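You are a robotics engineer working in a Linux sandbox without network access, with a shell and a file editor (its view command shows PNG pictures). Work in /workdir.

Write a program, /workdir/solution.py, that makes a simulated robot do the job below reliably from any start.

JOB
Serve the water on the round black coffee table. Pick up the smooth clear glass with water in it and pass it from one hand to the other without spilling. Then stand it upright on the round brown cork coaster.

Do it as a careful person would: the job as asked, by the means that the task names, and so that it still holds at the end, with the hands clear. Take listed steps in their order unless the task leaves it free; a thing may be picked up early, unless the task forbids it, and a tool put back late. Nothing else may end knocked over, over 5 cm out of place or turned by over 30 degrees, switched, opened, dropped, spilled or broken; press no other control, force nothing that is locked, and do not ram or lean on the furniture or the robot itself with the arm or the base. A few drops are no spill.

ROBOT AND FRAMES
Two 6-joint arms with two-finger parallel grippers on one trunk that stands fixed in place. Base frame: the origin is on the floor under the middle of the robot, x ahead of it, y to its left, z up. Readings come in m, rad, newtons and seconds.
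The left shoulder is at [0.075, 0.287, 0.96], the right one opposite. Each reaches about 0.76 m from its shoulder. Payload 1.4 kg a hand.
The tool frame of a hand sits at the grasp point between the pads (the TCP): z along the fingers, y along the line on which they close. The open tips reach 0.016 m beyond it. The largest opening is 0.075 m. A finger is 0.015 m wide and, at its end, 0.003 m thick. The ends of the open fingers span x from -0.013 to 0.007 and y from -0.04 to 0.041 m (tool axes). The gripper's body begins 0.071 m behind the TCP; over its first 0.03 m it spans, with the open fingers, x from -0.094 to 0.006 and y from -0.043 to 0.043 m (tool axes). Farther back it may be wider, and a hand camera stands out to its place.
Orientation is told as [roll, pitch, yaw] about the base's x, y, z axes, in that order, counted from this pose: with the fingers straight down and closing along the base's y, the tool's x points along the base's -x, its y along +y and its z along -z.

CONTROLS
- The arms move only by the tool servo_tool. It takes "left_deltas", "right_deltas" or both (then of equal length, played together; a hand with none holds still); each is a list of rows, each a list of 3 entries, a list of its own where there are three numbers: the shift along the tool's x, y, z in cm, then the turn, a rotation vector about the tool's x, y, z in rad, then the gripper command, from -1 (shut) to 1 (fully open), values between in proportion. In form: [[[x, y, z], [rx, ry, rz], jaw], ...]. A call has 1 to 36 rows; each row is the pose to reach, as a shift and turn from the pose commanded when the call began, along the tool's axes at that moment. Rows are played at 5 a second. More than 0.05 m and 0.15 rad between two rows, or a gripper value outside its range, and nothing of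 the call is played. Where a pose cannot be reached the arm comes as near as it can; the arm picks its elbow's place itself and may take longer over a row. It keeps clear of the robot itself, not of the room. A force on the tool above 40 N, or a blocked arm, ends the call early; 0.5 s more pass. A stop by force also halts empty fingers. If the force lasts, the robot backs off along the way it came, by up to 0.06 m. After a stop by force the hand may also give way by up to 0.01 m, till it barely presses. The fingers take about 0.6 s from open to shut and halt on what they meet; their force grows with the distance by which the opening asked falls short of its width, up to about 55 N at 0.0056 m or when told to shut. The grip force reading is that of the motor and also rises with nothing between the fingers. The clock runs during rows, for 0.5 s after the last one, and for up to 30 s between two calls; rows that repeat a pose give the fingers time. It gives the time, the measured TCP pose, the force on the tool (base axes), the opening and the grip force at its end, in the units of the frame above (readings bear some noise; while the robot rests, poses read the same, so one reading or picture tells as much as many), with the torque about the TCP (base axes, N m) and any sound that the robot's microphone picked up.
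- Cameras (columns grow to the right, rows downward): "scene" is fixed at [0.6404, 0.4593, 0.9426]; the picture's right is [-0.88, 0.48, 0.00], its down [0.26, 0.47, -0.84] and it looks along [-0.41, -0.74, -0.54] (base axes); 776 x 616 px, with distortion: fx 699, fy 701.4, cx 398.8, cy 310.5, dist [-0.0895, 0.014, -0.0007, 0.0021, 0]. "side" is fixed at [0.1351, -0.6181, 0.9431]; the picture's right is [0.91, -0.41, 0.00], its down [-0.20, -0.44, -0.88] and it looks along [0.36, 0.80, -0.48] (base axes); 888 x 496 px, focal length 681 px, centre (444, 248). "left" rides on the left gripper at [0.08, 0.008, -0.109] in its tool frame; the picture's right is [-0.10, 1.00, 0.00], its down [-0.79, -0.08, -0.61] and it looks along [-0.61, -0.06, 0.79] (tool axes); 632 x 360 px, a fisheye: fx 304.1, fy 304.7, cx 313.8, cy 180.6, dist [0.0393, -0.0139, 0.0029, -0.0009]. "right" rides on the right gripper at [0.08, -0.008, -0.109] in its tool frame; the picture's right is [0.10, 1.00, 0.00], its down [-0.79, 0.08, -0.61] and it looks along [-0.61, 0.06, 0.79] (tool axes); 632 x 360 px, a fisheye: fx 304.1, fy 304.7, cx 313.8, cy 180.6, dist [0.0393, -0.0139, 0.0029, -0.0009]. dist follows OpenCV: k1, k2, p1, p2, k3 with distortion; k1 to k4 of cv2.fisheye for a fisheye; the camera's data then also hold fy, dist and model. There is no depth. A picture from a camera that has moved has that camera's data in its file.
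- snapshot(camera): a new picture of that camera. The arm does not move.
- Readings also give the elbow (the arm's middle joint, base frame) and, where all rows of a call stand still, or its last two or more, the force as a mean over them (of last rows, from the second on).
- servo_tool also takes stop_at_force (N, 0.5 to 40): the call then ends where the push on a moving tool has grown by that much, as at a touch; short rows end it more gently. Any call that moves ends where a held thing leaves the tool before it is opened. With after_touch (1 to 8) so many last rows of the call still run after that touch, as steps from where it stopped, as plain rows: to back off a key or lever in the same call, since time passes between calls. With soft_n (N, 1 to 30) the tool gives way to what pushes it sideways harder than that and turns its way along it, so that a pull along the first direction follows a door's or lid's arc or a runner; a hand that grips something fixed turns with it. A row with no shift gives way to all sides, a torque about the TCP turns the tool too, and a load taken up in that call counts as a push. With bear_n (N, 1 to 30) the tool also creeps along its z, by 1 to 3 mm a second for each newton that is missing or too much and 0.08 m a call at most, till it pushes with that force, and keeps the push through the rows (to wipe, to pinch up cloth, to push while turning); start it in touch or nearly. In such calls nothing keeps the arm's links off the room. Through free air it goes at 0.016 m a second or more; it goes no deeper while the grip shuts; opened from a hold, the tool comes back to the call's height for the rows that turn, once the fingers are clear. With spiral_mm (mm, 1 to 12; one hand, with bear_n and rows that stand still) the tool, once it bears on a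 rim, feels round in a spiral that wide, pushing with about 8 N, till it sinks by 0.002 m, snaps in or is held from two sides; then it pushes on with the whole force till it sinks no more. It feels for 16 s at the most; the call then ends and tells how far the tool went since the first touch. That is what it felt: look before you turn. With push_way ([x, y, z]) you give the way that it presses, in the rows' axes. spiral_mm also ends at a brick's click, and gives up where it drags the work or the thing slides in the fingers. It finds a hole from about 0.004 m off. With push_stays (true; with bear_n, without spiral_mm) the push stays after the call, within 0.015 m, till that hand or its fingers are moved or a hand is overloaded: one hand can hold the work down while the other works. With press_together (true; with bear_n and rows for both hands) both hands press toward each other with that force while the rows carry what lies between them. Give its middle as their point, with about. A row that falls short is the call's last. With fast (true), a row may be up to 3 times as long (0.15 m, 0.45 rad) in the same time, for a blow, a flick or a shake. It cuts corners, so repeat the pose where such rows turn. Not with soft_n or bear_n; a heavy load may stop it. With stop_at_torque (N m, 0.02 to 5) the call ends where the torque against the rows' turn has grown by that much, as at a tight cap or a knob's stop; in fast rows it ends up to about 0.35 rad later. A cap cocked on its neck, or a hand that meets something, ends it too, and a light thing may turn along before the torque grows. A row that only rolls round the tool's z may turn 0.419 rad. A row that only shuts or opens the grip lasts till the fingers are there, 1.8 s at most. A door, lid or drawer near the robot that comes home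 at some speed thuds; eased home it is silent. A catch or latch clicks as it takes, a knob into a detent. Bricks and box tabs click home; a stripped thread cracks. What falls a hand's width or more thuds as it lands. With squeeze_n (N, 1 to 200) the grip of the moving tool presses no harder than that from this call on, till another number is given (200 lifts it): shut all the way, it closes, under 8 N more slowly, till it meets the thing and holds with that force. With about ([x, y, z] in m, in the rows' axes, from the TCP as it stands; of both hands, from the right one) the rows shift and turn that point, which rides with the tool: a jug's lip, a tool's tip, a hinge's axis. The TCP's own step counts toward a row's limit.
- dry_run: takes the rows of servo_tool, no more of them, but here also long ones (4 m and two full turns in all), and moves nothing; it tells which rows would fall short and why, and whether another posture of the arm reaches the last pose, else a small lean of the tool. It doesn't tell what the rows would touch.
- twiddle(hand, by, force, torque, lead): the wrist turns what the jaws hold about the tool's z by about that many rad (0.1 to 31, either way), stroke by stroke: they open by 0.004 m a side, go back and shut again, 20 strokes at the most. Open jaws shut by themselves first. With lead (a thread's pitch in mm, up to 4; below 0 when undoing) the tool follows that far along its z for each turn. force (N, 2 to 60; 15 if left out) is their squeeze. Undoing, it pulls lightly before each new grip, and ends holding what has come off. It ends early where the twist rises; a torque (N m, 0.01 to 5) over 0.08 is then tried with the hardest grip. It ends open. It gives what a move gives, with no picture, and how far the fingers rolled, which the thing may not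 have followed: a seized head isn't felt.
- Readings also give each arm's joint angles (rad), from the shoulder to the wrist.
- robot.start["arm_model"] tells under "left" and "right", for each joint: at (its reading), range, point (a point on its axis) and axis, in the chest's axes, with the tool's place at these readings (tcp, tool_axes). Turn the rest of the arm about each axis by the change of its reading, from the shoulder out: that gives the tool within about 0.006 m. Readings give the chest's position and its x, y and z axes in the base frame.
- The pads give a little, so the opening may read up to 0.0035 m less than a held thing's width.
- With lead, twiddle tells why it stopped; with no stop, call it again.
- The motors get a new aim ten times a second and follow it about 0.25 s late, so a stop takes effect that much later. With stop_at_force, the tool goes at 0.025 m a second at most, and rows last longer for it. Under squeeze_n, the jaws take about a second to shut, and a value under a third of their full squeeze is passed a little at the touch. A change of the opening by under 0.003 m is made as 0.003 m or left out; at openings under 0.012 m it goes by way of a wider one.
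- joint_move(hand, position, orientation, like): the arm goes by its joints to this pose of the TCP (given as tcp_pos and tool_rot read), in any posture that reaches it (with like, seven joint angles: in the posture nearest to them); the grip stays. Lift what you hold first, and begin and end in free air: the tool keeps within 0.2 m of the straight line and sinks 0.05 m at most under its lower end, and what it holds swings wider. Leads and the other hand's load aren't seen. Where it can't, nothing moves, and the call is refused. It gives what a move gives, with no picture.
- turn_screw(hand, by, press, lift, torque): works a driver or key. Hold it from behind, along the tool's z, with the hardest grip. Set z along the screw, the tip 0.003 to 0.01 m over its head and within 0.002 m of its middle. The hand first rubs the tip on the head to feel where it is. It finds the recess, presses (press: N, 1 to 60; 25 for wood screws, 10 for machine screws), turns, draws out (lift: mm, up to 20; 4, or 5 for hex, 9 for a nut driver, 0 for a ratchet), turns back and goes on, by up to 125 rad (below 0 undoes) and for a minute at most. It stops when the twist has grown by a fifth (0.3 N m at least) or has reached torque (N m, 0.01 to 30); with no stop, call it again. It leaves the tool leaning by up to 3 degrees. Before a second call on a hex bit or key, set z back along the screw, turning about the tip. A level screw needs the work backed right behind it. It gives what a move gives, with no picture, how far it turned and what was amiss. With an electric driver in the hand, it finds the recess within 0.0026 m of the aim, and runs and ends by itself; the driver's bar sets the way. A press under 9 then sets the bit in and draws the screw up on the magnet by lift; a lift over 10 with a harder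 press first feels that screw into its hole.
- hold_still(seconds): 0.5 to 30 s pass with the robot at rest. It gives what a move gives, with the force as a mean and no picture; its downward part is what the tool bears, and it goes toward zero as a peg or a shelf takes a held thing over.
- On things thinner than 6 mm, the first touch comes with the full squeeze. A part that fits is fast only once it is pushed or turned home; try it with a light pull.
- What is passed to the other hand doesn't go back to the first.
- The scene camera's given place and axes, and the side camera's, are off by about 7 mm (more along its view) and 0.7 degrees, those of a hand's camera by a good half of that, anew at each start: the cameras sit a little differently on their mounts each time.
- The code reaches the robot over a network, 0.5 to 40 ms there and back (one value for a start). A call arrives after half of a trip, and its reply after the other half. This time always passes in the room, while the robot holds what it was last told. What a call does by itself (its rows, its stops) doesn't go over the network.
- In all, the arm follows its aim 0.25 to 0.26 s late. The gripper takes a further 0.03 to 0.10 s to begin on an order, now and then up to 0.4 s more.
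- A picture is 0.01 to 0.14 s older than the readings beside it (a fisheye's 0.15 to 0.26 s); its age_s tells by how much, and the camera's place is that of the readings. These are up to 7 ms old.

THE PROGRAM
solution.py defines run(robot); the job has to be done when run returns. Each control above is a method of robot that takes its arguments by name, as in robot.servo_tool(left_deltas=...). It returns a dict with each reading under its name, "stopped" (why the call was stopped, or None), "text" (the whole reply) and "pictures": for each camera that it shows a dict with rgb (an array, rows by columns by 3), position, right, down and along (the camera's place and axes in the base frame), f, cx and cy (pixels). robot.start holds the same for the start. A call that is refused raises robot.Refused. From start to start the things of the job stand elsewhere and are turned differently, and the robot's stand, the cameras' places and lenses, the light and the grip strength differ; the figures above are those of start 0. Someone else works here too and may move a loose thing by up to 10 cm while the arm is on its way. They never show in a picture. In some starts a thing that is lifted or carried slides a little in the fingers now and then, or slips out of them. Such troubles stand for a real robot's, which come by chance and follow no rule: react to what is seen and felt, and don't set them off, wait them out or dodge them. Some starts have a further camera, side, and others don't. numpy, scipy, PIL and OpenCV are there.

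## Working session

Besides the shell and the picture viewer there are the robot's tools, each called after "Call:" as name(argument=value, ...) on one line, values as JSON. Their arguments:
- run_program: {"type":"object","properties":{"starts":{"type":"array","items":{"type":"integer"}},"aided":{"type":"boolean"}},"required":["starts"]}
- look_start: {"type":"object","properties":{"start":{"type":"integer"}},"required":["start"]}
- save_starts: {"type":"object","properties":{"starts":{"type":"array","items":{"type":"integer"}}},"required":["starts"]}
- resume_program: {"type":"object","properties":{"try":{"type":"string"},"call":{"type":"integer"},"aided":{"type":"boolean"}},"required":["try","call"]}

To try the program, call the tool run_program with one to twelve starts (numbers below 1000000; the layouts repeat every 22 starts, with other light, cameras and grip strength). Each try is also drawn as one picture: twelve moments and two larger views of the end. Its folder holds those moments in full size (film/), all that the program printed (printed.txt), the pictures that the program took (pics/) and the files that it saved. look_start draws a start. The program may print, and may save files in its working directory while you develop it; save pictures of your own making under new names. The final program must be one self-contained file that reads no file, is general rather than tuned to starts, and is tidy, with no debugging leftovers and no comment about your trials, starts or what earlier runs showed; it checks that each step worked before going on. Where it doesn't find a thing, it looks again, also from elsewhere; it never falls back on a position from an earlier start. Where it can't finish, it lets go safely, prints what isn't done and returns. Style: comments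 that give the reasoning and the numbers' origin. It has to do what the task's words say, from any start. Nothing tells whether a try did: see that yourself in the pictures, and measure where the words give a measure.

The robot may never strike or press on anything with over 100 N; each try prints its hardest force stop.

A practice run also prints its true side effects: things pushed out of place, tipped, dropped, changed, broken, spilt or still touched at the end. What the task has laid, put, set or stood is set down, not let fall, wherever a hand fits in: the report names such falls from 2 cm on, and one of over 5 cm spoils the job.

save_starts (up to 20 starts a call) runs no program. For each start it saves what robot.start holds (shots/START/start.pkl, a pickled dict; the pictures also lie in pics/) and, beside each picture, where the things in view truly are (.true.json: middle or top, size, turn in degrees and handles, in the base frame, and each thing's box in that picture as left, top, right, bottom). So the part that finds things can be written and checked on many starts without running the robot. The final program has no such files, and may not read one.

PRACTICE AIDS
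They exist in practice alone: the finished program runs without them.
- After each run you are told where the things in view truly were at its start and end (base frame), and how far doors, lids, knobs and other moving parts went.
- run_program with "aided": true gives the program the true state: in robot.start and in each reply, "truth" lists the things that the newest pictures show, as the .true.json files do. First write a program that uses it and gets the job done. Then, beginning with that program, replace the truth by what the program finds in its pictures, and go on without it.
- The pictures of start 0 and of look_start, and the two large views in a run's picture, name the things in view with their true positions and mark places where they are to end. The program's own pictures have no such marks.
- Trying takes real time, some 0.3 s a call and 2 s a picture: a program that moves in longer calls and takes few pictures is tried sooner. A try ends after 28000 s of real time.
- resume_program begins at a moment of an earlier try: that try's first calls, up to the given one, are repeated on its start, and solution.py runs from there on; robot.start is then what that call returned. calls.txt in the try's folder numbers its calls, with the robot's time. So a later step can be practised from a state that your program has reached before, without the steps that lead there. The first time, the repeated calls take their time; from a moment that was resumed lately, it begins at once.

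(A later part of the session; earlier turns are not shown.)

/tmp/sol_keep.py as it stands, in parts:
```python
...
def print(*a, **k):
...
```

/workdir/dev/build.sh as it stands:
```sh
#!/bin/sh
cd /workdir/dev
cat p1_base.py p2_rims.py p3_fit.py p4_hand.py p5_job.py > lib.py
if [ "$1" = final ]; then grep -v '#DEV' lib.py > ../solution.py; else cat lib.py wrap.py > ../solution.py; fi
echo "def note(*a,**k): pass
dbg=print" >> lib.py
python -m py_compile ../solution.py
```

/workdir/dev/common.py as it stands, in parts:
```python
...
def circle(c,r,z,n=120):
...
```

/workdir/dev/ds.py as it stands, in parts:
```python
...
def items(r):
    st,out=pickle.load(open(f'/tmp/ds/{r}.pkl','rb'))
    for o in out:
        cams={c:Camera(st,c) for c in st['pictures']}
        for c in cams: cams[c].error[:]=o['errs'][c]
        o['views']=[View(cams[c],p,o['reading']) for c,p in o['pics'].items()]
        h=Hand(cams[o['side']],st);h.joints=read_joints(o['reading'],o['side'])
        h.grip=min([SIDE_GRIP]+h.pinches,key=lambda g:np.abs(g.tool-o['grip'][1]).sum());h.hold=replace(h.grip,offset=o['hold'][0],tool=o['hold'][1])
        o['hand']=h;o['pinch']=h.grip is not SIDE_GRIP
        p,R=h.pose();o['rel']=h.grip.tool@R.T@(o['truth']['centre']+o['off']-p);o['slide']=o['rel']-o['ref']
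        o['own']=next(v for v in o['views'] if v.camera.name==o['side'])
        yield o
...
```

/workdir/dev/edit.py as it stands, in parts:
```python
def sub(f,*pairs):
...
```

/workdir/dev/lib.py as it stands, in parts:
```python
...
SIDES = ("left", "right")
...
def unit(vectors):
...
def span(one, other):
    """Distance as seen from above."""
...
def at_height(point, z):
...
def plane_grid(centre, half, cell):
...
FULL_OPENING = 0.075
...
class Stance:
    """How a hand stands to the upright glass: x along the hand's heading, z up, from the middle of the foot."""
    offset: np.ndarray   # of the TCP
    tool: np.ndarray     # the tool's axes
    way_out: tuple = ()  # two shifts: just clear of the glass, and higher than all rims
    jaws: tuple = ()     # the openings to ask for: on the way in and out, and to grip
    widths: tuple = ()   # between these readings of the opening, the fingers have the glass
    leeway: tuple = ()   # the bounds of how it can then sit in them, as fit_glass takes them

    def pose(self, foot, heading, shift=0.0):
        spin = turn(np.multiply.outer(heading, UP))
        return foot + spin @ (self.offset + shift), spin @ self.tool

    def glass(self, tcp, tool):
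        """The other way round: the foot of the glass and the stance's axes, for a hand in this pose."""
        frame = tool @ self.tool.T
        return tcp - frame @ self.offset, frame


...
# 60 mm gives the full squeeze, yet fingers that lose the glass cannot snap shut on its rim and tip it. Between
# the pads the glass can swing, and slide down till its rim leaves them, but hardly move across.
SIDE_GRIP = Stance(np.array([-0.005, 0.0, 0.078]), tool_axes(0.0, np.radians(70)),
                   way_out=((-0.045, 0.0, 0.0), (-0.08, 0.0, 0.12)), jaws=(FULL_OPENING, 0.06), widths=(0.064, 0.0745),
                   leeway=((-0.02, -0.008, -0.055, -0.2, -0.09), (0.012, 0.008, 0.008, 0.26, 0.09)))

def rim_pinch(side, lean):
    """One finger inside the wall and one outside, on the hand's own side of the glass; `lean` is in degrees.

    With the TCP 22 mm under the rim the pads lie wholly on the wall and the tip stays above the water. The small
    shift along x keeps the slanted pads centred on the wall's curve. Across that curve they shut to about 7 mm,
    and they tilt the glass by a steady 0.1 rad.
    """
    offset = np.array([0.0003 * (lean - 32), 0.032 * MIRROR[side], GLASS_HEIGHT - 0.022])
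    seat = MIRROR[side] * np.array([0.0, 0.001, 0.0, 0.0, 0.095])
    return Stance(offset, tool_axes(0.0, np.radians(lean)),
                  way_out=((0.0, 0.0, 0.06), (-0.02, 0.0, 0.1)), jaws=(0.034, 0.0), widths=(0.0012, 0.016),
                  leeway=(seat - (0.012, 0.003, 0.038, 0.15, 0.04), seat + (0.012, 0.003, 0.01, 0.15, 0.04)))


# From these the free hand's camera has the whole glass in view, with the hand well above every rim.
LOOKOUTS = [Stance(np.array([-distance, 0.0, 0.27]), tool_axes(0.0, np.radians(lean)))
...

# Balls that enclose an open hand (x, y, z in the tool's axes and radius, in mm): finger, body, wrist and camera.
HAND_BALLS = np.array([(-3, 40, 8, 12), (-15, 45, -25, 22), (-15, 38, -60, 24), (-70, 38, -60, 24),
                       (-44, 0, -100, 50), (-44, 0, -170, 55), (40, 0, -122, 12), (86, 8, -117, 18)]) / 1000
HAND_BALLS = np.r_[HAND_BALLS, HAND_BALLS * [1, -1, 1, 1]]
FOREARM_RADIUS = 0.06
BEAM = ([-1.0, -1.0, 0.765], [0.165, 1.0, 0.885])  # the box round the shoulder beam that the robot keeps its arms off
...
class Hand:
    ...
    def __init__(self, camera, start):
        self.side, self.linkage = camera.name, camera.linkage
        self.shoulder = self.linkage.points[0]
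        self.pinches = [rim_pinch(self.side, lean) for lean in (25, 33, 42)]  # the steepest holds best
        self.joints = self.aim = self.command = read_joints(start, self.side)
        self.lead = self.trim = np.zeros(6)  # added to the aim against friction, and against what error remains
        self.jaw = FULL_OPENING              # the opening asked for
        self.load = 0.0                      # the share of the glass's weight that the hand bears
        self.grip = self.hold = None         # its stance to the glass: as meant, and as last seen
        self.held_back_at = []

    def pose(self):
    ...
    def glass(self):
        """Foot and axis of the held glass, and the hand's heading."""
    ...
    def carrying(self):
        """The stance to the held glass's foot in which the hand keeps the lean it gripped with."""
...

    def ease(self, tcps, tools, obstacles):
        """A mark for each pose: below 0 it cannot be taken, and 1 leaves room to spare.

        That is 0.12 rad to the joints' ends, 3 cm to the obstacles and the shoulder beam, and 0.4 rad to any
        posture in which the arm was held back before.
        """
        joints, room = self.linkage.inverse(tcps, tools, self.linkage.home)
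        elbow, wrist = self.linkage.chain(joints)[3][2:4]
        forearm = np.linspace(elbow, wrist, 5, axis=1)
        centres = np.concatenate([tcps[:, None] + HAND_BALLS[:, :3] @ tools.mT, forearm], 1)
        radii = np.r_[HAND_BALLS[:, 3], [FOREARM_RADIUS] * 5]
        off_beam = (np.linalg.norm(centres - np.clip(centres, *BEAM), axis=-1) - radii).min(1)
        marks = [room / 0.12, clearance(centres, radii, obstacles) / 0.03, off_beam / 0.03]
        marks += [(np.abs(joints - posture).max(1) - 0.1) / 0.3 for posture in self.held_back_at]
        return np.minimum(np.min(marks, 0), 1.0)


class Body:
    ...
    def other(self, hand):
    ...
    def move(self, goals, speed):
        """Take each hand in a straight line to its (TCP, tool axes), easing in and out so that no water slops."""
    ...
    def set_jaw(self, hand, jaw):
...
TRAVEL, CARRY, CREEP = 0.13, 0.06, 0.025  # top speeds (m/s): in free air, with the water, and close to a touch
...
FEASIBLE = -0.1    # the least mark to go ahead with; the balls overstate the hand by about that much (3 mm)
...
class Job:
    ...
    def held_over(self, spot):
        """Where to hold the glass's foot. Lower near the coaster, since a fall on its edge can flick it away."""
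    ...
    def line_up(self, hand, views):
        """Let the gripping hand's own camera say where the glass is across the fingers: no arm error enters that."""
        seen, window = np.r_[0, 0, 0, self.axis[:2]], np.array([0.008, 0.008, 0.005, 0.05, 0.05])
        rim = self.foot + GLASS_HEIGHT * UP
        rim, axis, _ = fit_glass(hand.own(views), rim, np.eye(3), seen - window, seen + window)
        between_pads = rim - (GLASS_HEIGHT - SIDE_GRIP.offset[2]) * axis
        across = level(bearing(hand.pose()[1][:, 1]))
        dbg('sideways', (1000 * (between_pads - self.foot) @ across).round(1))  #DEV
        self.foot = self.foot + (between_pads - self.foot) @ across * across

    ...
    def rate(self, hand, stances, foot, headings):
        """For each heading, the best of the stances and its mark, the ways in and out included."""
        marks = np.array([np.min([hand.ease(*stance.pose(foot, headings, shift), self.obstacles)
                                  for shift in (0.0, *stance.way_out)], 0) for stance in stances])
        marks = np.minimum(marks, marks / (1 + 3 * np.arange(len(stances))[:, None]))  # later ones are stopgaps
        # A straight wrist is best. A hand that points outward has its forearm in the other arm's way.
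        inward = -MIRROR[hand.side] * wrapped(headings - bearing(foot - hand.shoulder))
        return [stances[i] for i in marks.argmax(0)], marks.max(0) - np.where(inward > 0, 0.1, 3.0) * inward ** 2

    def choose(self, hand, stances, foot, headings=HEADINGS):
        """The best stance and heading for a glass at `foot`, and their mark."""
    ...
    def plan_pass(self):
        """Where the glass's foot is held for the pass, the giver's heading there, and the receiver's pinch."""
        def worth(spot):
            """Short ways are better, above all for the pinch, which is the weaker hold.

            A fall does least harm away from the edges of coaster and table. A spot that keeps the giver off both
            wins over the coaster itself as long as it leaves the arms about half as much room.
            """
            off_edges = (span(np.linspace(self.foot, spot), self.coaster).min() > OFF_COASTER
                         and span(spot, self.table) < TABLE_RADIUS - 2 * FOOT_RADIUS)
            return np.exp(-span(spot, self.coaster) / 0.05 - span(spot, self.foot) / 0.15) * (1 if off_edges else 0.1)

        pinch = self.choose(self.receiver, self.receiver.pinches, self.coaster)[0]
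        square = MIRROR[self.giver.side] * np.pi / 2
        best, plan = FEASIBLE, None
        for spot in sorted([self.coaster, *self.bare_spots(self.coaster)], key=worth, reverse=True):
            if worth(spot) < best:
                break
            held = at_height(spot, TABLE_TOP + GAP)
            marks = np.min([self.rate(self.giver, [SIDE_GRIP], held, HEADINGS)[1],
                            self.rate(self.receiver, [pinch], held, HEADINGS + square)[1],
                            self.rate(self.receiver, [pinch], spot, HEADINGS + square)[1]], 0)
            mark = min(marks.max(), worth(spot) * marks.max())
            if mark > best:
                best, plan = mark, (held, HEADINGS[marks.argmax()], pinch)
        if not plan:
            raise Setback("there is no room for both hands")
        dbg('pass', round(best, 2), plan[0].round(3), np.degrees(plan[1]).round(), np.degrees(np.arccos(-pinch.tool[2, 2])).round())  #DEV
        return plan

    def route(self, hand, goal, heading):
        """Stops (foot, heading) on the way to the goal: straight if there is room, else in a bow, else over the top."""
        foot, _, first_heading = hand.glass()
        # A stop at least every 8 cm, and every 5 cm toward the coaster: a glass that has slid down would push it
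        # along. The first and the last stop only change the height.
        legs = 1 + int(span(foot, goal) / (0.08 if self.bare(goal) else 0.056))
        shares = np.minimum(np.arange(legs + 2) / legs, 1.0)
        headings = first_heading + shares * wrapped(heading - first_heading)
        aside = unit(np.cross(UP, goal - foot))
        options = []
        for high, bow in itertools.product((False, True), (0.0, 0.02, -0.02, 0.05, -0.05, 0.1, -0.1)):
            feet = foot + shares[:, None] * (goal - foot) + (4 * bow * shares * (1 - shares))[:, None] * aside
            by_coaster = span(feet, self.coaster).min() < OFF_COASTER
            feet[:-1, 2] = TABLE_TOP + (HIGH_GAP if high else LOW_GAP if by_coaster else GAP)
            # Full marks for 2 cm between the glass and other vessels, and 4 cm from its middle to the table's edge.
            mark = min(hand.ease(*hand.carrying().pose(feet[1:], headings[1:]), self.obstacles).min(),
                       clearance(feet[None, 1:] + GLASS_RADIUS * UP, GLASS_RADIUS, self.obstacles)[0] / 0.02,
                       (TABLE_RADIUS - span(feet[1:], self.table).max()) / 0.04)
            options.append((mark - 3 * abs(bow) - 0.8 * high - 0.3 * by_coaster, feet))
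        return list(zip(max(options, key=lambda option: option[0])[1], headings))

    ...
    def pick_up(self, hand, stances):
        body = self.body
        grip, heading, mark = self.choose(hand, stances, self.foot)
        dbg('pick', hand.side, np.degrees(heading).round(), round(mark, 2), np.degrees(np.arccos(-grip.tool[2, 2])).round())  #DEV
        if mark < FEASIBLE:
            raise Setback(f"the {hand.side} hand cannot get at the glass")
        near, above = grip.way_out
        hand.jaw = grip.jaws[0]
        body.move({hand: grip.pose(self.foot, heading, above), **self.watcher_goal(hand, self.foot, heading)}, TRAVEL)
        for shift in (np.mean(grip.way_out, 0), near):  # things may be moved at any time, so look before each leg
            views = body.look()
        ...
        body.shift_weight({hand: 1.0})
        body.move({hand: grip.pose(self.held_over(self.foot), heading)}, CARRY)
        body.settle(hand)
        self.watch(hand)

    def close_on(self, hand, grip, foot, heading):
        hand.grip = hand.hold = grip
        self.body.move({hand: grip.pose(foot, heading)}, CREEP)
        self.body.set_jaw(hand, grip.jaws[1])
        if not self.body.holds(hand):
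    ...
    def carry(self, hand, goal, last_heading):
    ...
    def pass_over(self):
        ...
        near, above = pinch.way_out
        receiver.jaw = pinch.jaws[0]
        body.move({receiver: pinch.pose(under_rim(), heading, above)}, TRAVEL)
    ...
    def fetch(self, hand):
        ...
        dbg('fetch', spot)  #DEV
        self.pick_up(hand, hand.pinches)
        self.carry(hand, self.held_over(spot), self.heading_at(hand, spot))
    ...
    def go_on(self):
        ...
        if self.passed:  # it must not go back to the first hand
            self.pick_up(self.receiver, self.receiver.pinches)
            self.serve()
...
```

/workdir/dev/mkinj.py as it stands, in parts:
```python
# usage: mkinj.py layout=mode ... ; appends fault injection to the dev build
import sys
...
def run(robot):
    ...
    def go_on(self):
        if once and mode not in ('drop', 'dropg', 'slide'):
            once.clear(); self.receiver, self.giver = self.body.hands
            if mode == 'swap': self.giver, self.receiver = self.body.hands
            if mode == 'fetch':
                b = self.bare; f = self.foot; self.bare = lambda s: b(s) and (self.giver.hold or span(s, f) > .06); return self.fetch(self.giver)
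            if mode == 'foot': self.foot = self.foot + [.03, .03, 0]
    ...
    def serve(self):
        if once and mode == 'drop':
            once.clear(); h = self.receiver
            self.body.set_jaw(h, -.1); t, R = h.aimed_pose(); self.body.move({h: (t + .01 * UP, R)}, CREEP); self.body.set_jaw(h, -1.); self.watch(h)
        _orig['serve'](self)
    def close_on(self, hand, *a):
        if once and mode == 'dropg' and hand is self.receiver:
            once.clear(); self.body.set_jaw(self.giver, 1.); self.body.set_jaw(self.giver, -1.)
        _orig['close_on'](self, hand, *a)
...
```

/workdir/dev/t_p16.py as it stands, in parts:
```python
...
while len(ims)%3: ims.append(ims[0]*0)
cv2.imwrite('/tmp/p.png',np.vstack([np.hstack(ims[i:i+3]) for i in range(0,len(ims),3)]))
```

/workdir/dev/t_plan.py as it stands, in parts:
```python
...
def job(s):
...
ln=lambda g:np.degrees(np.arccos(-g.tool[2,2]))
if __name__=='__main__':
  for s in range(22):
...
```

```bash
cd /workdir/dev; python - <<'E'
from edit import sub
sub('p4_hand.py',
('''# Balls that enclose an open hand (x, y, z in the tool's axes and radius, in mm): finger, body, wrist and camera.
HAND_BALLS = np.array([(-3, 40, 8, 12), (-15, 45, -25, 22), (-15, 38, -60, 24), (-70, 38, -60, 24),
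                       (-44, 0, -100, 50), (-44, 0, -170, 55), (40, 0, -122, 12), (86, 8, -117, 18)]) / 1000
HAND_BALLS = np.r_[HAND_BALLS, HAND_BALLS * [1, -1, 1, 1]]
''','''# Balls that enclose one half of a hand (x, y, z in the tool's axes and radius, in mm): a shut finger; then the
# gripper's body, the wrist and the camera.
FINGER_BALLS = np.array([(-3, 2, 8, 12), (-15, 7, -25, 22)]) / 1000
BODY_BALLS = np.array([(-15, 38, -60, 24), (-70, 38, -60, 24), (-44, 0, -100, 50), (-44, 0, -170, 55),
                       (40, 0, -122, 12), (86, 8, -117, 18)]) / 1000
'''),
('''    def ease(self, tcps, tools, obstacles):
        """A mark for each pose: below''','''    def ease(self, tcps, tools, opening, obstacles):
        """A mark for each pose: below'''),
('''        centres = np.concatenate([tcps[:, None] + HAND_BALLS[:, :3] @ tools.mT, forearm], 1)
        radii = np.r_[HAND_BALLS[:, 3], [FOREARM_RADIUS] * 5]
''','''        balls = np.r_[FINGER_BALLS + [0, opening / 2, 0, 0], BODY_BALLS]
        balls = np.r_[balls, balls * [1, -1, 1, 1]]
        centres = np.concatenate([tcps[:, None] + balls[:, :3] @ tools.mT, forearm], 1)
        radii = np.r_[balls[:, 3], [FOREARM_RADIUS] * 5]
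'''),
('''    offset: np.ndarray   # of the TCP
    tool: np.ndarray     # the tool's axes
    way_out: tuple = ()  # two shifts: just clear of the glass, and higher than all rims
    jaws: tuple = ()     # the openings to ask for: on the way in and out, and to grip
    widths: tuple = ()   # between these readings of the opening, the fingers have the glass
    leeway: tuple = ()   # the bounds of how it can then sit in them, as fit_glass takes them
''','''    offset: np.ndarray             # of the TCP
    tool: np.ndarray               # the tool's axes
    way_out: tuple = ()            # two shifts: just clear of the glass, and higher than all rims
    opening: float = FULL_OPENING  # on the way in and out
    shut: float = 0.0              # the opening to ask for in order to grip
    widths: tuple = ()             # between these readings of the opening, the fingers have the glass
    leeway: tuple = ()             # the bounds of how it can then sit in them, as fit_glass takes them
'''),
('''jaws=(FULL_OPENING, 0.06), widths=(0.064, 0.0745),
                   leeway=((-0.02, -0.008, -0.055, -0.2, -0.09), (0.012, 0.008, 0.008, 0.26, 0.09)))''',
'''shut=0.06, widths=(0.064, 0.0745),
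                   leeway=((-0.022, -0.014, -0.055, -0.2, -0.09), (0.012, 0.014, 0.008, 0.26, 0.09)))'''),
("jaws=(0.034, 0.0), widths","opening=0.034, widths"),
("slide down till its rim leaves them, but hardly move across.","slide down till its rim leaves them; across, the leeway is the arm's error."),
)
sub('p5_job.py',
("hand.ease(*stance.pose(foot, headings, shift), self.obstacles)","hand.ease(*stance.pose(foot, headings, shift), stance.opening, self.obstacles)"),
('''            mark = min(hand.ease(*hand.carrying().pose(feet[1:], headings[1:]), self.obstacles).min(),''',
'''            poses = hand.carrying().pose(feet[1:], headings[1:])
            mark = min(hand.ease(*poses, hand.grip.opening, self.obstacles).min(),'''),
("grip.jaws[0]","grip.opening"),("grip.jaws[1]","grip.shut"),("pinch.jaws[0]","pinch.opening"))
E
python - <<'E'
from edit import sub
sub('p5_job.py',
('''            # Full marks for 2 cm between the glass and other vessels, and 4 cm from its middle to the table's edge.
            poses = hand.carrying().pose(feet[1:], headings[1:])
''','''            poses = hand.carrying().pose(feet[1:], headings[1:])
            # Full marks for 2 cm between the glass and other vessels, and 4 cm from its middle to the table's edge.
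'''))
E
./build.sh; grep -v '#DEV' lib.py | awk 'length>120'; grep -n 'jaws' lib.py
cat > t_m3.py <<'E'
from t_plan import *
import sys,lib
from multiprocessing import Pool
lib.dbg=lambda *a,**k:None
def f(s):
    j=job(s);im=np.zeros((400,400,3),np.uint8)+40;k=750
    P=lambda p:(int(200-k*(p[1]-j.table[1])),int(200-k*(p[0]-j.table[0])))
    cv2.circle(im,P(j.table),int(k*.252),(0,0,0),-1);cv2.circle(im,P(j.coaster),int(k*.05),(60,120,180),-1);cv2.circle(im,P(j.foot),int(k*.037),(255,200,200),1)
    for o in j.obstacles[1:]: cv2.circle(im,P(o.top),int(k*o.radius),(200,200,200),2)
    c=[0,0,0]
    for p in plane_grid(j.foot,.1,.025).reshape(-1,3):
        if span(p,j.foot)>.104 or span(p,j.table)>.21 or span(p,j.coaster)<.085 or any(span(p,t)<r+.047 for t,r,_ in j.obstacles): continue
        m=j.choose(j.giver,[SIDE_GRIP],p)[2];i=0
        if m<FEASIBLE: m=j.choose(j.giver,j.giver.pinches,p)[2];i=1+(m<FEASIBLE)
        c[i]+=1
        cv2.putText(im,'%.0f'%(10*np.clip(m,-.9,.9)),(P(p)[0]-6,P(p)[1]+4),0,.35,[(0,255,0),(0,255,255),(0,0,255)][i])
    cv2.putText(im,str(s)+str(j.table[:2].round(2)),(5,20),0,.5,(255,255,255));return im,c
if __name__=='__main__':
    with Pool(2) as p: R=p.map(f,[0,1,2,3,4,5,6,7,8,9,10,12,13,14,15,16,18,19,20,21],1)
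    ims=[r[0] for r in R];print(np.sum([r[1] for r in R],0))
    cv2.imwrite('/tmp/p.png',np.vstack([np.hstack(ims[i:i+5]) for i in range(0,len(ims),5)]))
E
export OMP_NUM_THREADS=1 OPENBLAS_NUM_THREADS=1; time python t_m3.py
```

```text
3:The glass is 73 mm wide and the jaws open 75 mm, while cameras and joint readings are off by several millimetres
[602   8  62]
real	0m27.533s
user	0m52.780s
sys	0m0.320s
```

View /tmp/p.png

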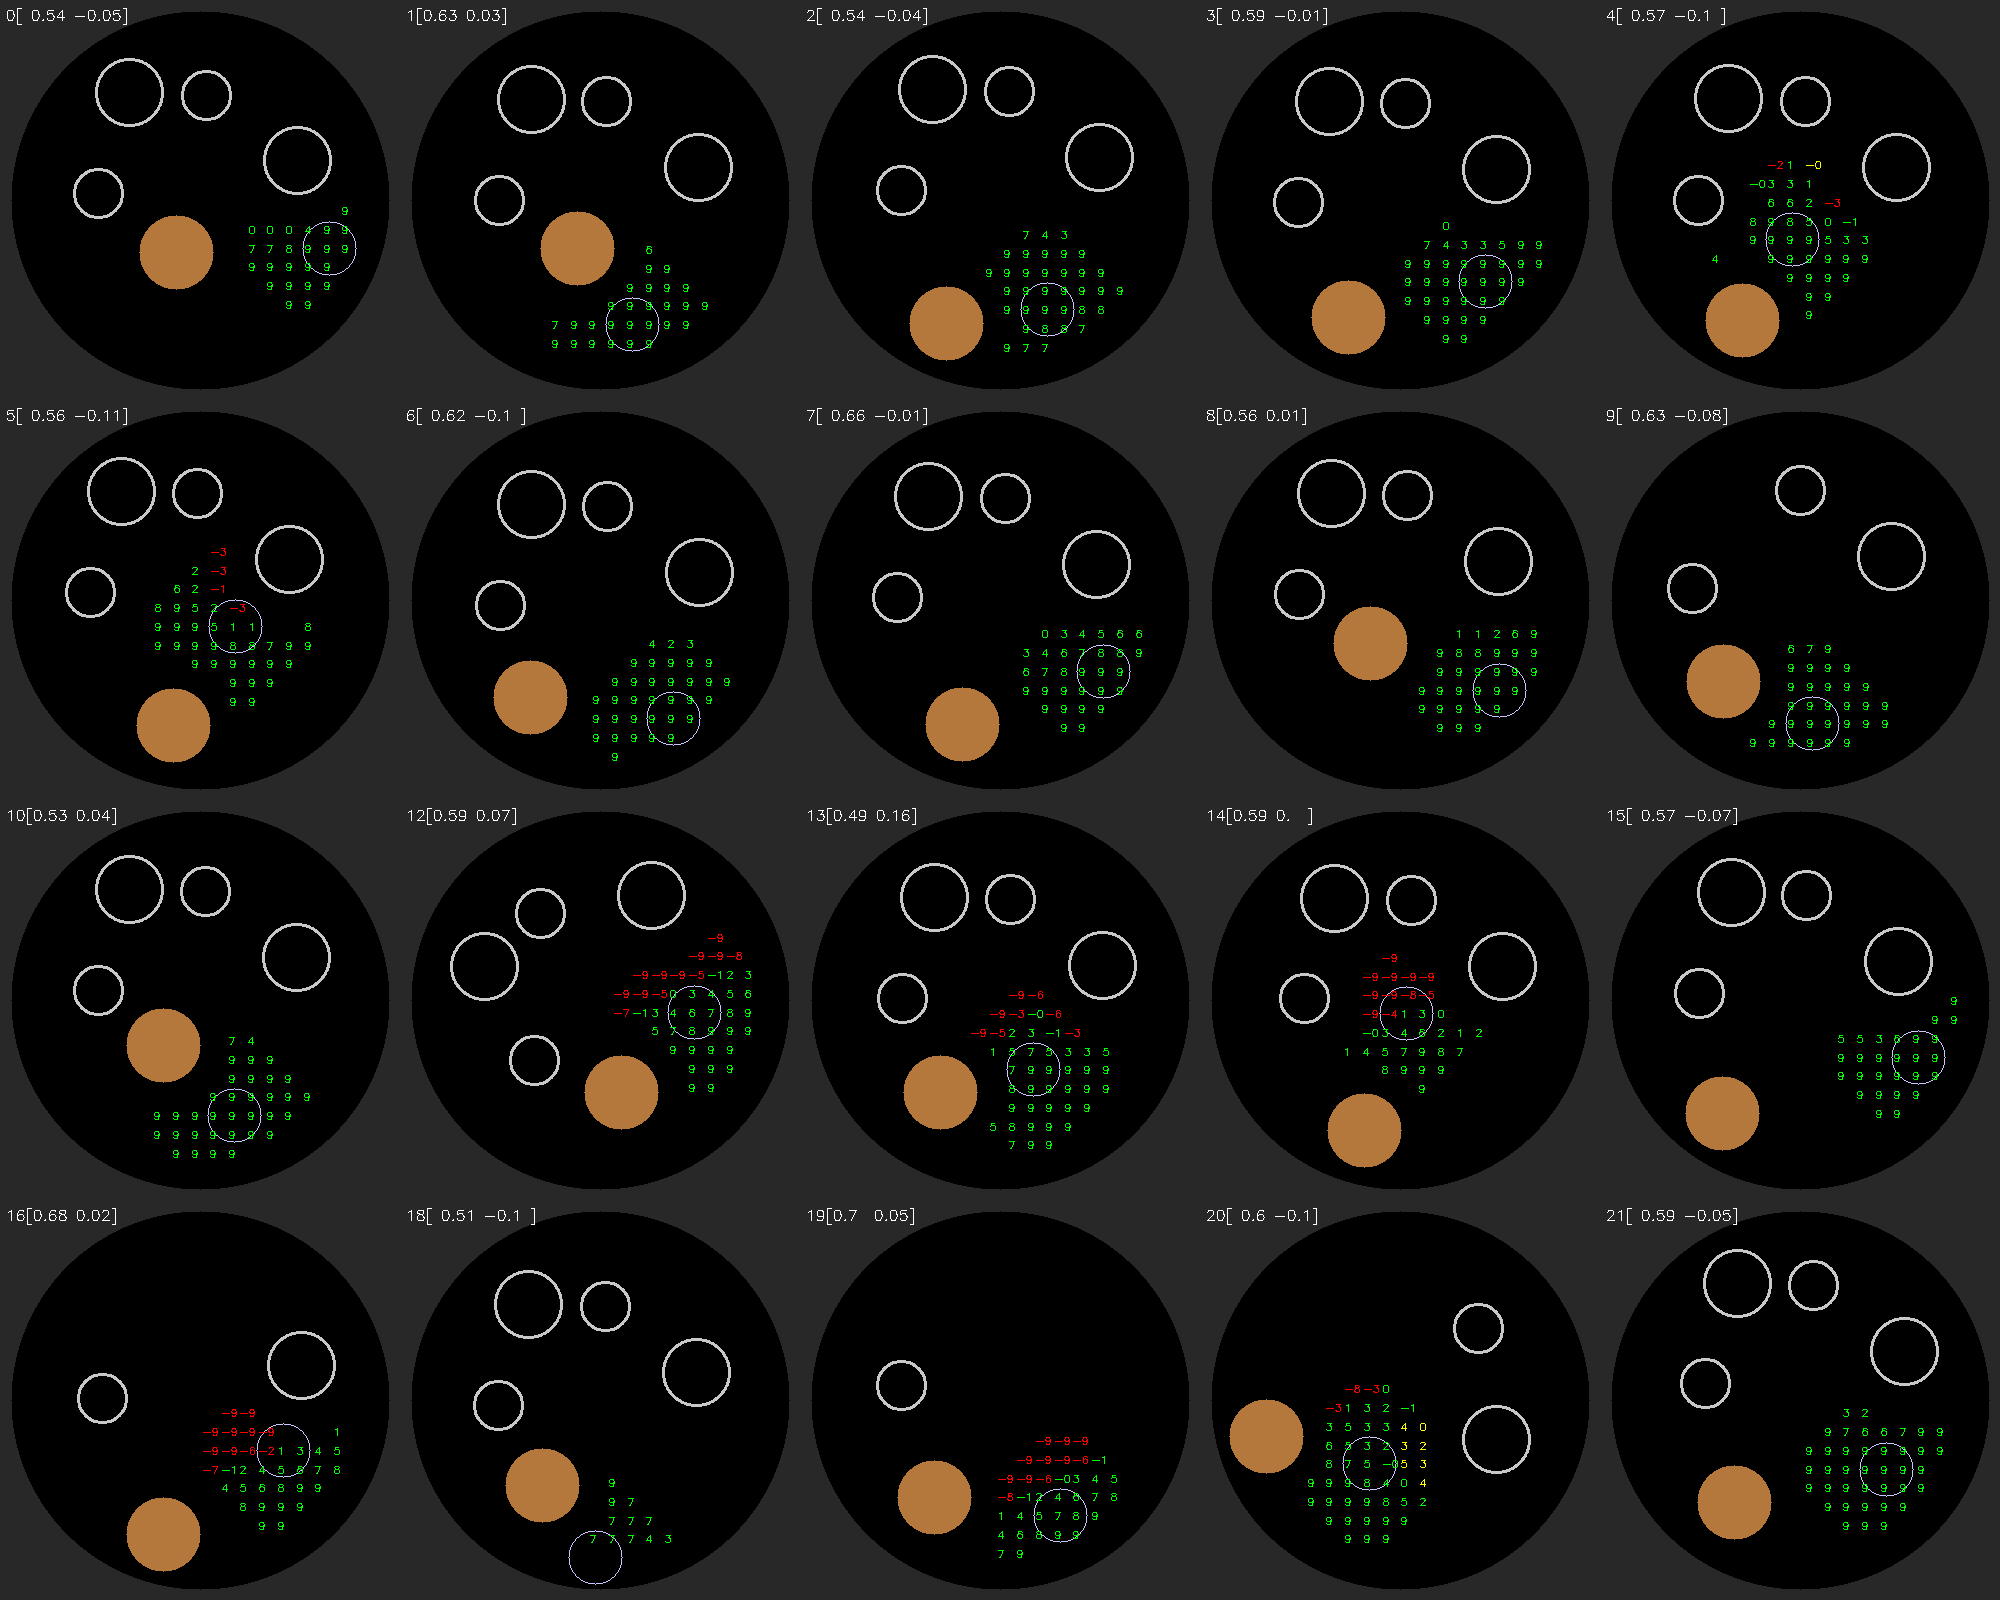

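```bash
cd /workdir/dev; python - <<'E'
from edit import sub
sub('p4_hand.py',
('''    """One finger inside the wall and one outside, on the hand's own side of the glass; `lean` is in degrees.''',
'''    """One finger inside the glass's left or right wall and one outside; `lean` is in degrees.'''),
('''# From these the free hand's camera''','''PINCHES = {side: [rim_pinch(side, lean) for lean in (25, 33, 42)] for side in SIDES}  # the steepest holds best

# From these the free hand's camera'''),
('''        self.pinches = [rim_pinch(self.side, lean) for lean in (25, 33, 42)]  # the steepest holds best
''',''))
sub('p5_job.py',
("pinch = self.choose(self.receiver, self.receiver.pinches, self.coaster)[0]","pinch = self.choose(self.receiver, PINCHES[self.receiver.side], self.coaster)[0]"),
('''        body.move({hand: grip.pose(self.held_over(self.foot), heading)}, CARRY)
''','''        # An arm that loses its load springs 1 cm outward. Lift inward, so that a glass that slips stays in reach.
        body.move({hand: grip.pose(self.held_over(self.foot), heading, (-0.012, 0.0, 0.0))}, CARRY)
'''),
('''    def close_on(self''','''    def pick_up_by_rim(self, hand):
        self.pick_up(hand, PINCHES[hand.side] + PINCHES[self.body.other(hand).side])

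    def close_on(self'''),
("self.pick_up(hand, hand.pinches)","self.pick_up_by_rim(hand)"),
("self.pick_up(self.receiver, self.receiver.pinches)","self.pick_up_by_rim(self.receiver)"),
("np.array([0.008, 0.008, 0.005, 0.05, 0.05])","np.array([0.01, 0.01, 0.005, 0.05, 0.05])"),
)
sub('t_m3.py',("j.giver.pinches","PINCHES['right']+PINCHES['left']"))
sub('ds.py',("h.pinches","PINCHES[h.side]"))
sub('mkinj.py',
("self.body.set_jaw(h, -.1); t, R","self.body.set_jaw(h, .034); t, R"),("self.body.set_jaw(h, -1.)","self.body.set_jaw(h, 0.)"),
("self.body.set_jaw(self.giver, 1.); self.body.set_jaw(self.giver, -1.)","self.body.set_jaw(self.giver, .075); self.body.set_jaw(self.giver, .06)"),
("('drop', 'dropg', 'slide')","('drop', 'dropg', 'slide', 'edge', 'edge2', 'edge3')"),
("""            if mode == 'fetch':
""","""            if mode == 'fetch2': self.pick_up_by_rim = lambda h: self.pick_up(h, PINCHES['left'])
            if mode in ('fetch', 'fetch2'):
"""),
("""        if once and mode == 'drop':
            once.clear(); h = self.receiver
""","""        if once and mode in ('drop', 'edge', 'edge2', 'edge3'):
            once.clear(); h = self.receiver
            if mode != 'drop':
                f, _, hd = h.glass(); self.carry(h, self.held_over(self.coaster + dict(edge=.052, edge2=.06, edge3=.07)[mode] * unit(at_height(f - self.coaster, 0))), hd)
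"""))
E
./build.sh; grep -v '#DEV' lib.py | awk 'length>120'; export OMP_NUM_THREADS=1 OPENBLAS_NUM_THREADS=1; python t_m3.py; python mkinj.py 5=fetch2 4=fetch2 3=edge 11=edge2 14=edge3 8=edge 19=edge2 20=edge3 1=drop 6=dropg 2=dropg 12=coaster
```

```text
[602  17  53]
```

Call:
run_program(starts=[5,4,3,209,14,8,217,218,221,6,2,210], aided=true)

```text
start 5: the program ran to its end; ended at 311 s after 287 calls; force stops 0; side effects: none; picture: runs/028_start5/film.png
truly, at the start (base frame, m): used clear glass middle [0.527, -0.155, 0.484], turned -103.0 degrees; coaster middle [0.395, -0.073, 0.428], turned 76.0 degrees; used paper cup middle [0.572, 0.038, 0.464], turned 10.0 degrees; used amber glass middle [0.616, -0.227, 0.486], turned 45.0 degrees; used smoked glass middle [0.707, -0.003, 0.486], turned 45.0 degrees; used paper cup middle [0.704, -0.105, 0.464], turned 165.0 degrees
truly, at the end (base frame, m): used clear glass middle [0.391, -0.073, 0.49], turned -138.0 degrees; coaster middle [0.396, -0.074, 0.428], turned 76.0 degrees; used paper cup middle [0.572, 0.038, 0.464], turned 10.0 degrees; used amber glass middle [0.616, -0.227, 0.486], turned 45.0 degrees; used smoked glass middle [0.707, -0.003, 0.486], turned 45.0 degrees; used paper cup middle [0.704, -0.105, 0.464], turned 165.0 degrees; round coffee table middle [0.571, -0.096, 0.212], turned 45.0 degrees
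MODE fetch2
121 Setback: the glass has slid in the right hand.
287 Done: the glass was passed from hand to hand and stands on the coaster.
287 cpu 61

start 4: the program ran to its end; ended at 237 s after 218 calls; force stops 0; side effects: none; picture: runs/028_start4/film.png
truly, at the start (base frame, m): used clear glass middle [0.517, -0.09, 0.484], turned 118.0 degrees; coaster middle [0.409, -0.023, 0.428], turned 130.0 degrees; used amber glass middle [0.614, -0.229, 0.486], turned 45.0 degrees; used paper cup middle [0.57, 0.036, 0.464], turned 10.0 degrees; used paper cup middle [0.702, -0.107, 0.464], turned 165.0 degrees; round coffee table middle [0.569, -0.098, 0.212], turned 45.0 degrees; used smoked glass middle [0.705, -0.005, 0.486], turned 45.0 degrees
truly, at the end (base frame, m): used clear glass middle [0.41, -0.024, 0.49], turned 136.0 degrees; coaster middle [0.41, -0.023, 0.428], turned 130.0 degrees; used paper cup middle [0.57, 0.036, 0.464], turned 10.0 degrees; used amber glass middle [0.614, -0.229, 0.486], turned 45.0 degrees; used smoked glass middle [0.705, -0.005, 0.486], turned 45.0 degrees; used paper cup middle [0.702, -0.107, 0.464], turned 165.0 degrees; round coffee table middle [0.569, -0.098, 0.212], turned 45.0 degrees
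MODE fetch2
218 Done: the glass was passed from hand to hand and stands on the coaster.
218 cpu 50

start 3: the program ran to its end; ended at 222 s after 213 calls; force stops 0; side effects: none; picture: runs/028_start3/film.png
truly, at the start (base frame, m): used clear glass middle [0.485, -0.126, 0.484], turned 66.0 degrees; coaster middle [0.438, 0.057, 0.428], turned 126.0 degrees; used amber glass middle [0.635, -0.141, 0.486], turned 45.0 degrees; used paper cup middle [0.591, 0.124, 0.464], turned 10.0 degrees; used smoked glass middle [0.726, 0.082, 0.486], turned 45.0 degrees; used paper cup middle [0.723, -0.019, 0.464], turned 165.0 degrees
truly, at the end (base frame, m): used clear glass middle [0.438, 0.06, 0.49], turned 82.0 degrees; coaster middle [0.438, 0.056, 0.428], turned 126.0 degrees; used paper cup middle [0.591, 0.124, 0.464], turned 10.0 degrees; used amber glass middle [0.635, -0.141, 0.486], turned 45.0 degrees; used smoked glass middle [0.726, 0.082, 0.486], turned 45.0 degrees; used paper cup middle [0.723, -0.019, 0.464], turned 165.0 degrees; round coffee table middle [0.59, -0.011, 0.212], turned 45.0 degrees
MODE edge
116 Setback: the glass has slid in the left hand.
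179 Setback: the glass has slid in the left hand.
213 Done: the glass was passed from hand to hand and stands on the coaster.
213 cpu 40

start 209: the program ran to its end; ended at 218 s after 205 calls; force stops 0; side effects: none; picture: runs/028_start209/film.png
truly, at the start (base frame, m): used clear glass middle [0.496, -0.032, 0.484], turned -134.0 degrees; coaster middle [0.434, 0.074, 0.428], turned 133.0 degrees; used amber glass middle [0.65, -0.122, 0.486], turned 45.0 degrees; used paper cup middle [0.606, 0.143, 0.464], turned 10.0 degrees; used paper cup middle [0.738, 0.0, 0.464], turned 165.0 degrees; used smoked glass middle [0.741, 0.101, 0.486], turned 45.0 degrees; round coffee table middle [0.605, 0.008, 0.212], turned 45.0 degrees
truly, at the end (base frame, m): used clear glass middle [0.433, 0.072, 0.49], turned -132.0 degrees; coaster middle [0.434, 0.074, 0.428], turned 133.0 degrees; used paper cup middle [0.606, 0.143, 0.464], turned 10.0 degrees; used amber glass middle [0.65, -0.122, 0.486], turned 45.0 degrees; used smoked glass middle [0.741, 0.101, 0.486], turned 45.0 degrees; used paper cup middle [0.738, 0.0, 0.464], turned 165.0 degrees; round coffee table middle [0.605, 0.008, 0.212], turned 45.0 degrees
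MODE edge2
110 Setback: the glass slipped out of the left hand.
205 Done: the glass was passed from hand to hand and stands on the coaster.
205 cpu 39

start 14: the program ran to its end; ended at 218 s after 211 calls; force stops 0; side effects: none; picture: runs/028_start14/film.png
truly, at the start (base frame, m): used clear glass middle [0.576, -0.004, 0.484], turned -90.0 degrees; coaster middle [0.42, 0.051, 0.428], turned 48.0 degrees; used paper cup middle [0.596, 0.132, 0.464], turned 10.0 degrees; used amber glass middle [0.639, -0.133, 0.486], turned 45.0 degrees; used smoked glass middle [0.73, 0.091, 0.486], turned 45.0 degrees; used paper cup middle [0.727, -0.011, 0.464], turned 165.0 degrees; round coffee table middle [0.595, -0.002, 0.212], turned 45.0 degrees
truly, at the end (base frame, m): used clear glass middle [0.417, 0.052, 0.49], turned -55.0 degrees; coaster middle [0.415, 0.051, 0.428], turned 51.0 degrees; used paper cup middle [0.596, 0.132, 0.464], turned 10.0 degrees; used amber glass middle [0.639, -0.133, 0.486], turned 45.0 degrees; used smoked glass middle [0.73, 0.091, 0.486], turned 45.0 degrees; used paper cup middle [0.727, -0.011, 0.464], turned 165.0 degrees; round coffee table middle [0.595, -0.002, 0.212], turned 45.0 degrees
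MODE edge3
116 Setback: the glass has slid in the left hand.
122 Setback: stopped in row 12 (left hand): the held thing left the tool; the commanded pose is now the measured one.
211 Done: the glass was passed from hand to hand and stands on the coaster.
211 cpu 43

start 8: the program ran to its end; ended at 159 s after 150 calls; force stops 0; side effects: none; picture: runs/028_start8/film.png
truly, at the start (base frame, m): used clear glass middle [0.442, -0.12, 0.484], turned -21.0 degrees; coaster middle [0.504, 0.052, 0.428], turned -45.0 degrees; used paper cup middle [0.569, 0.146, 0.464], turned 10.0 degrees; used amber glass middle [0.613, -0.119, 0.486], turned 45.0 degrees; used smoked glass middle [0.704, 0.104, 0.486], turned 45.0 degrees; used paper cup middle [0.701, 0.003, 0.464], turned 165.0 degrees
truly, at the end (base frame, m): used clear glass middle [0.5, 0.059, 0.49], turned -15.0 degrees; coaster middle [0.505, 0.05, 0.428], turned -45.0 degrees; used paper cup middle [0.569, 0.146, 0.464], turned 10.0 degrees; used amber glass middle [0.613, -0.119, 0.486], turned 45.0 degrees; used smoked glass middle [0.704, 0.104, 0.486], turned 45.0 degrees; used paper cup middle [0.701, 0.003, 0.464], turned 165.0 degrees
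MODE edge
116 Setback: the glass has slid in the left hand.
150 Done: the glass was passed from hand to hand and stands on the coaster.
150 cpu 30

start 217: the program ran to its end; ended at 298 s after 278 calls; force stops 0; side effects: none; picture: runs/028_start217/film.png
truly, at the start (base frame, m): used clear glass middle [0.544, -0.028, 0.484], turned -14.0 degrees; coaster middle [0.568, 0.139, 0.428], turned 125.0 degrees; used paper cup middle [0.718, 0.184, 0.464], turned 10.0 degrees
truly, at the end (base frame, m): used clear glass middle [0.566, 0.142, 0.49], turned 56.0 degrees; coaster middle [0.569, 0.142, 0.428], turned 125.0 degrees; used paper cup middle [0.718, 0.184, 0.464], turned 10.0 degrees; used amber glass middle [0.762, -0.081, 0.486], turned 45.0 degrees
MODE edge2
53 Setback: stopped in row 12 (right hand): the held thing left the tool; the commanded pose is now the measured one.
177 Setback: the glass has slid in the left hand.
183 Setback: stopped in row 9 (left hand): the held thing left the tool; the commanded pose is now the measured one.
278 Done: the glass was passed from hand to hand and stands on the coaster.
278 cpu 63

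start 218: the program ran to its end; ended at 224 s after 220 calls; force stops 0; side effects: none; picture: runs/028_start218/film.png
truly, at the start (base frame, m): used clear glass middle [0.517, -0.059, 0.484], turned -37.0 degrees; coaster middle [0.553, 0.078, 0.428], turned -74.0 degrees; used amber glass middle [0.549, -0.228, 0.486], turned 0.0 degrees; used paper cup middle [0.697, -0.204, 0.464], turned 120.0 degrees; used smoked glass middle [0.771, -0.134, 0.486], turned 0.0 degrees; used paper cup middle [0.706, -0.01, 0.464], turned -35.0 degrees; round coffee table middle [0.61, -0.104, 0.212], turned 0.0 degrees
truly, at the end (base frame, m): used clear glass middle [0.555, 0.079, 0.49], turned -11.0 degrees; coaster middle [0.557, 0.079, 0.428], turned -74.0 degrees; used amber glass middle [0.549, -0.228, 0.486], turned 0.0 degrees; used paper cup middle [0.697, -0.204, 0.464], turned 120.0 degrees; used paper cup middle [0.706, -0.01, 0.464], turned -35.0 degrees; used smoked glass middle [0.771, -0.134, 0.486], turned 0.0 degrees; round coffee table middle [0.61, -0.104, 0.212], turned 0.0 degrees
MODE edge3
110 Setback: the glass has slid in the left hand.
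220 Done: the glass was passed from hand to hand and stands on the coaster.
220 cpu 41

start 221: the program ran to its end; ended at 222 s after 211 calls; force stops 0; side effects: none; picture: runs/028_start221/film.png
truly, at the start (base frame, m): used clear glass middle [0.46, -0.015, 0.484], turned 137.0 degrees; coaster middle [0.561, 0.058, 0.428], turned -32.0 degrees; used amber glass middle [0.669, -0.103, 0.486], turned 45.0 degrees; used paper cup middle [0.625, 0.162, 0.464], turned 10.0 degrees; used paper cup middle [0.757, 0.019, 0.464], turned 165.0 degrees; used smoked glass middle [0.76, 0.12, 0.486], turned 45.0 degrees
truly, at the end (base frame, m): used clear glass middle [0.562, 0.06, 0.49], turned 134.0 degrees; coaster middle [0.562, 0.058, 0.428], turned -31.0 degrees; used paper cup middle [0.625, 0.162, 0.464], turned 10.0 degrees; used amber glass middle [0.669, -0.103, 0.486], turned 45.0 degrees; used smoked glass middle [0.76, 0.12, 0.486], turned 45.0 degrees; used paper cup middle [0.757, 0.019, 0.464], turned 165.0 degrees; round coffee table middle [0.624, 0.027, 0.212], turned 45.0 degrees
MODE drop
98 Setback: the glass slipped out of the left hand.
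211 Done: the glass was passed from hand to hand and stands on the coaster.
211 cpu 43

start 6: the program ran to its end; ended at 281 s after 261 calls; force stops 0; side effects: none; picture: runs/028_start6/film.png
truly, at the start (base frame, m): used clear glass middle [0.46, -0.198, 0.484], turned 93.0 degrees; coaster middle [0.488, -0.007, 0.428], turned 45.0 degrees; used paper cup middle [0.611, 0.033, 0.464], turned 10.0 degrees; used amber glass middle [0.655, -0.232, 0.486], turned 45.0 degrees; used smoked glass middle [0.746, -0.008, 0.486], turned 45.0 degrees
truly, at the end (base frame, m): used clear glass middle [0.491, -0.008, 0.49], turned 84.0 degrees; coaster middle [0.49, -0.008, 0.428], turned 45.0 degrees; used paper cup middle [0.611, 0.033, 0.464], turned 10.0 degrees; used amber glass middle [0.655, -0.232, 0.486], turned 45.0 degrees; used smoked glass middle [0.746, -0.008, 0.486], turned 45.0 degrees; used paper cup middle [0.743, -0.11, 0.464], turned 165.0 degrees; round coffee table middle [0.61, -0.101, 0.212], turned 45.0 degrees
MODE dropg
109 Setback: the glass has slid in the left hand.
261 Done: the glass was passed from hand to hand and stands on the coaster.
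261 cpu 60

start 2: the program ran to its end; ended at 261 s after 230 calls; force stops 0; side effects: none; picture: runs/028_start2/film.png
truly, at the start (base frame, m): used clear glass middle [0.392, -0.107, 0.484], turned 39.0 degrees; coaster middle [0.374, 0.027, 0.428], turned 39.0 degrees; used paper cup middle [0.551, 0.088, 0.464], turned 10.0 degrees; used smoked glass middle [0.686, 0.046, 0.486], turned 45.0 degrees; used amber glass middle [0.595, -0.177, 0.486], turned 45.0 degrees; used paper cup middle [0.683, -0.056, 0.464], turned 165.0 degrees
truly, at the end (base frame, m): used clear glass middle [0.372, 0.031, 0.49], turned 16.0 degrees; coaster middle [0.374, 0.027, 0.428], turned 39.0 degrees; used paper cup middle [0.551, 0.088, 0.464], turned 10.0 degrees; used amber glass middle [0.595, -0.177, 0.486], turned 45.0 degrees; used smoked glass middle [0.686, 0.046, 0.486], turned 45.0 degrees; used paper cup middle [0.683, -0.056, 0.464], turned 165.0 degrees; round coffee table middle [0.55, -0.047, 0.212], turned 45.0 degrees
MODE dropg
80 Setback: the left hand did not get hold of the glass.
230 Done: the glass was passed from hand to hand and stands on the coaster.
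230 cpu 48

start 210: the program ran to its end; ended at 154 s after 149 calls; force stops 0; side effects: none; picture: runs/028_start210/film.png
truly, at the start (base frame, m): used clear glass middle [0.57, -0.058, 0.484], turned -89.0 degrees; coaster middle [0.463, 0.039, 0.428], turned 9.0 degrees; used paper cup middle [0.506, 0.156, 0.464], turned 55.0 degrees; used smoked glass middle [0.631, 0.222, 0.486], turned 90.0 degrees; used paper cup middle [0.701, 0.148, 0.464], turned -150.0 degrees
truly, at the end (base frame, m): used clear glass middle [0.462, 0.036, 0.49], turned -88.0 degrees; coaster middle [0.463, 0.039, 0.428], turned 9.0 degrees; used paper cup middle [0.506, 0.156, 0.464], turned 55.0 degrees; used smoked glass middle [0.631, 0.222, 0.486], turned 90.0 degrees; used paper cup middle [0.701, 0.148, 0.464], turned -150.0 degrees; used amber glass middle [0.725, 0.0, 0.486], turned 90.0 degrees; round coffee table middle [0.601, 0.06, 0.212], turned 90.0 degrees
MODE coaster
149 Done: the glass was passed from hand to hand and stands on the coaster.
149 cpu 31
```

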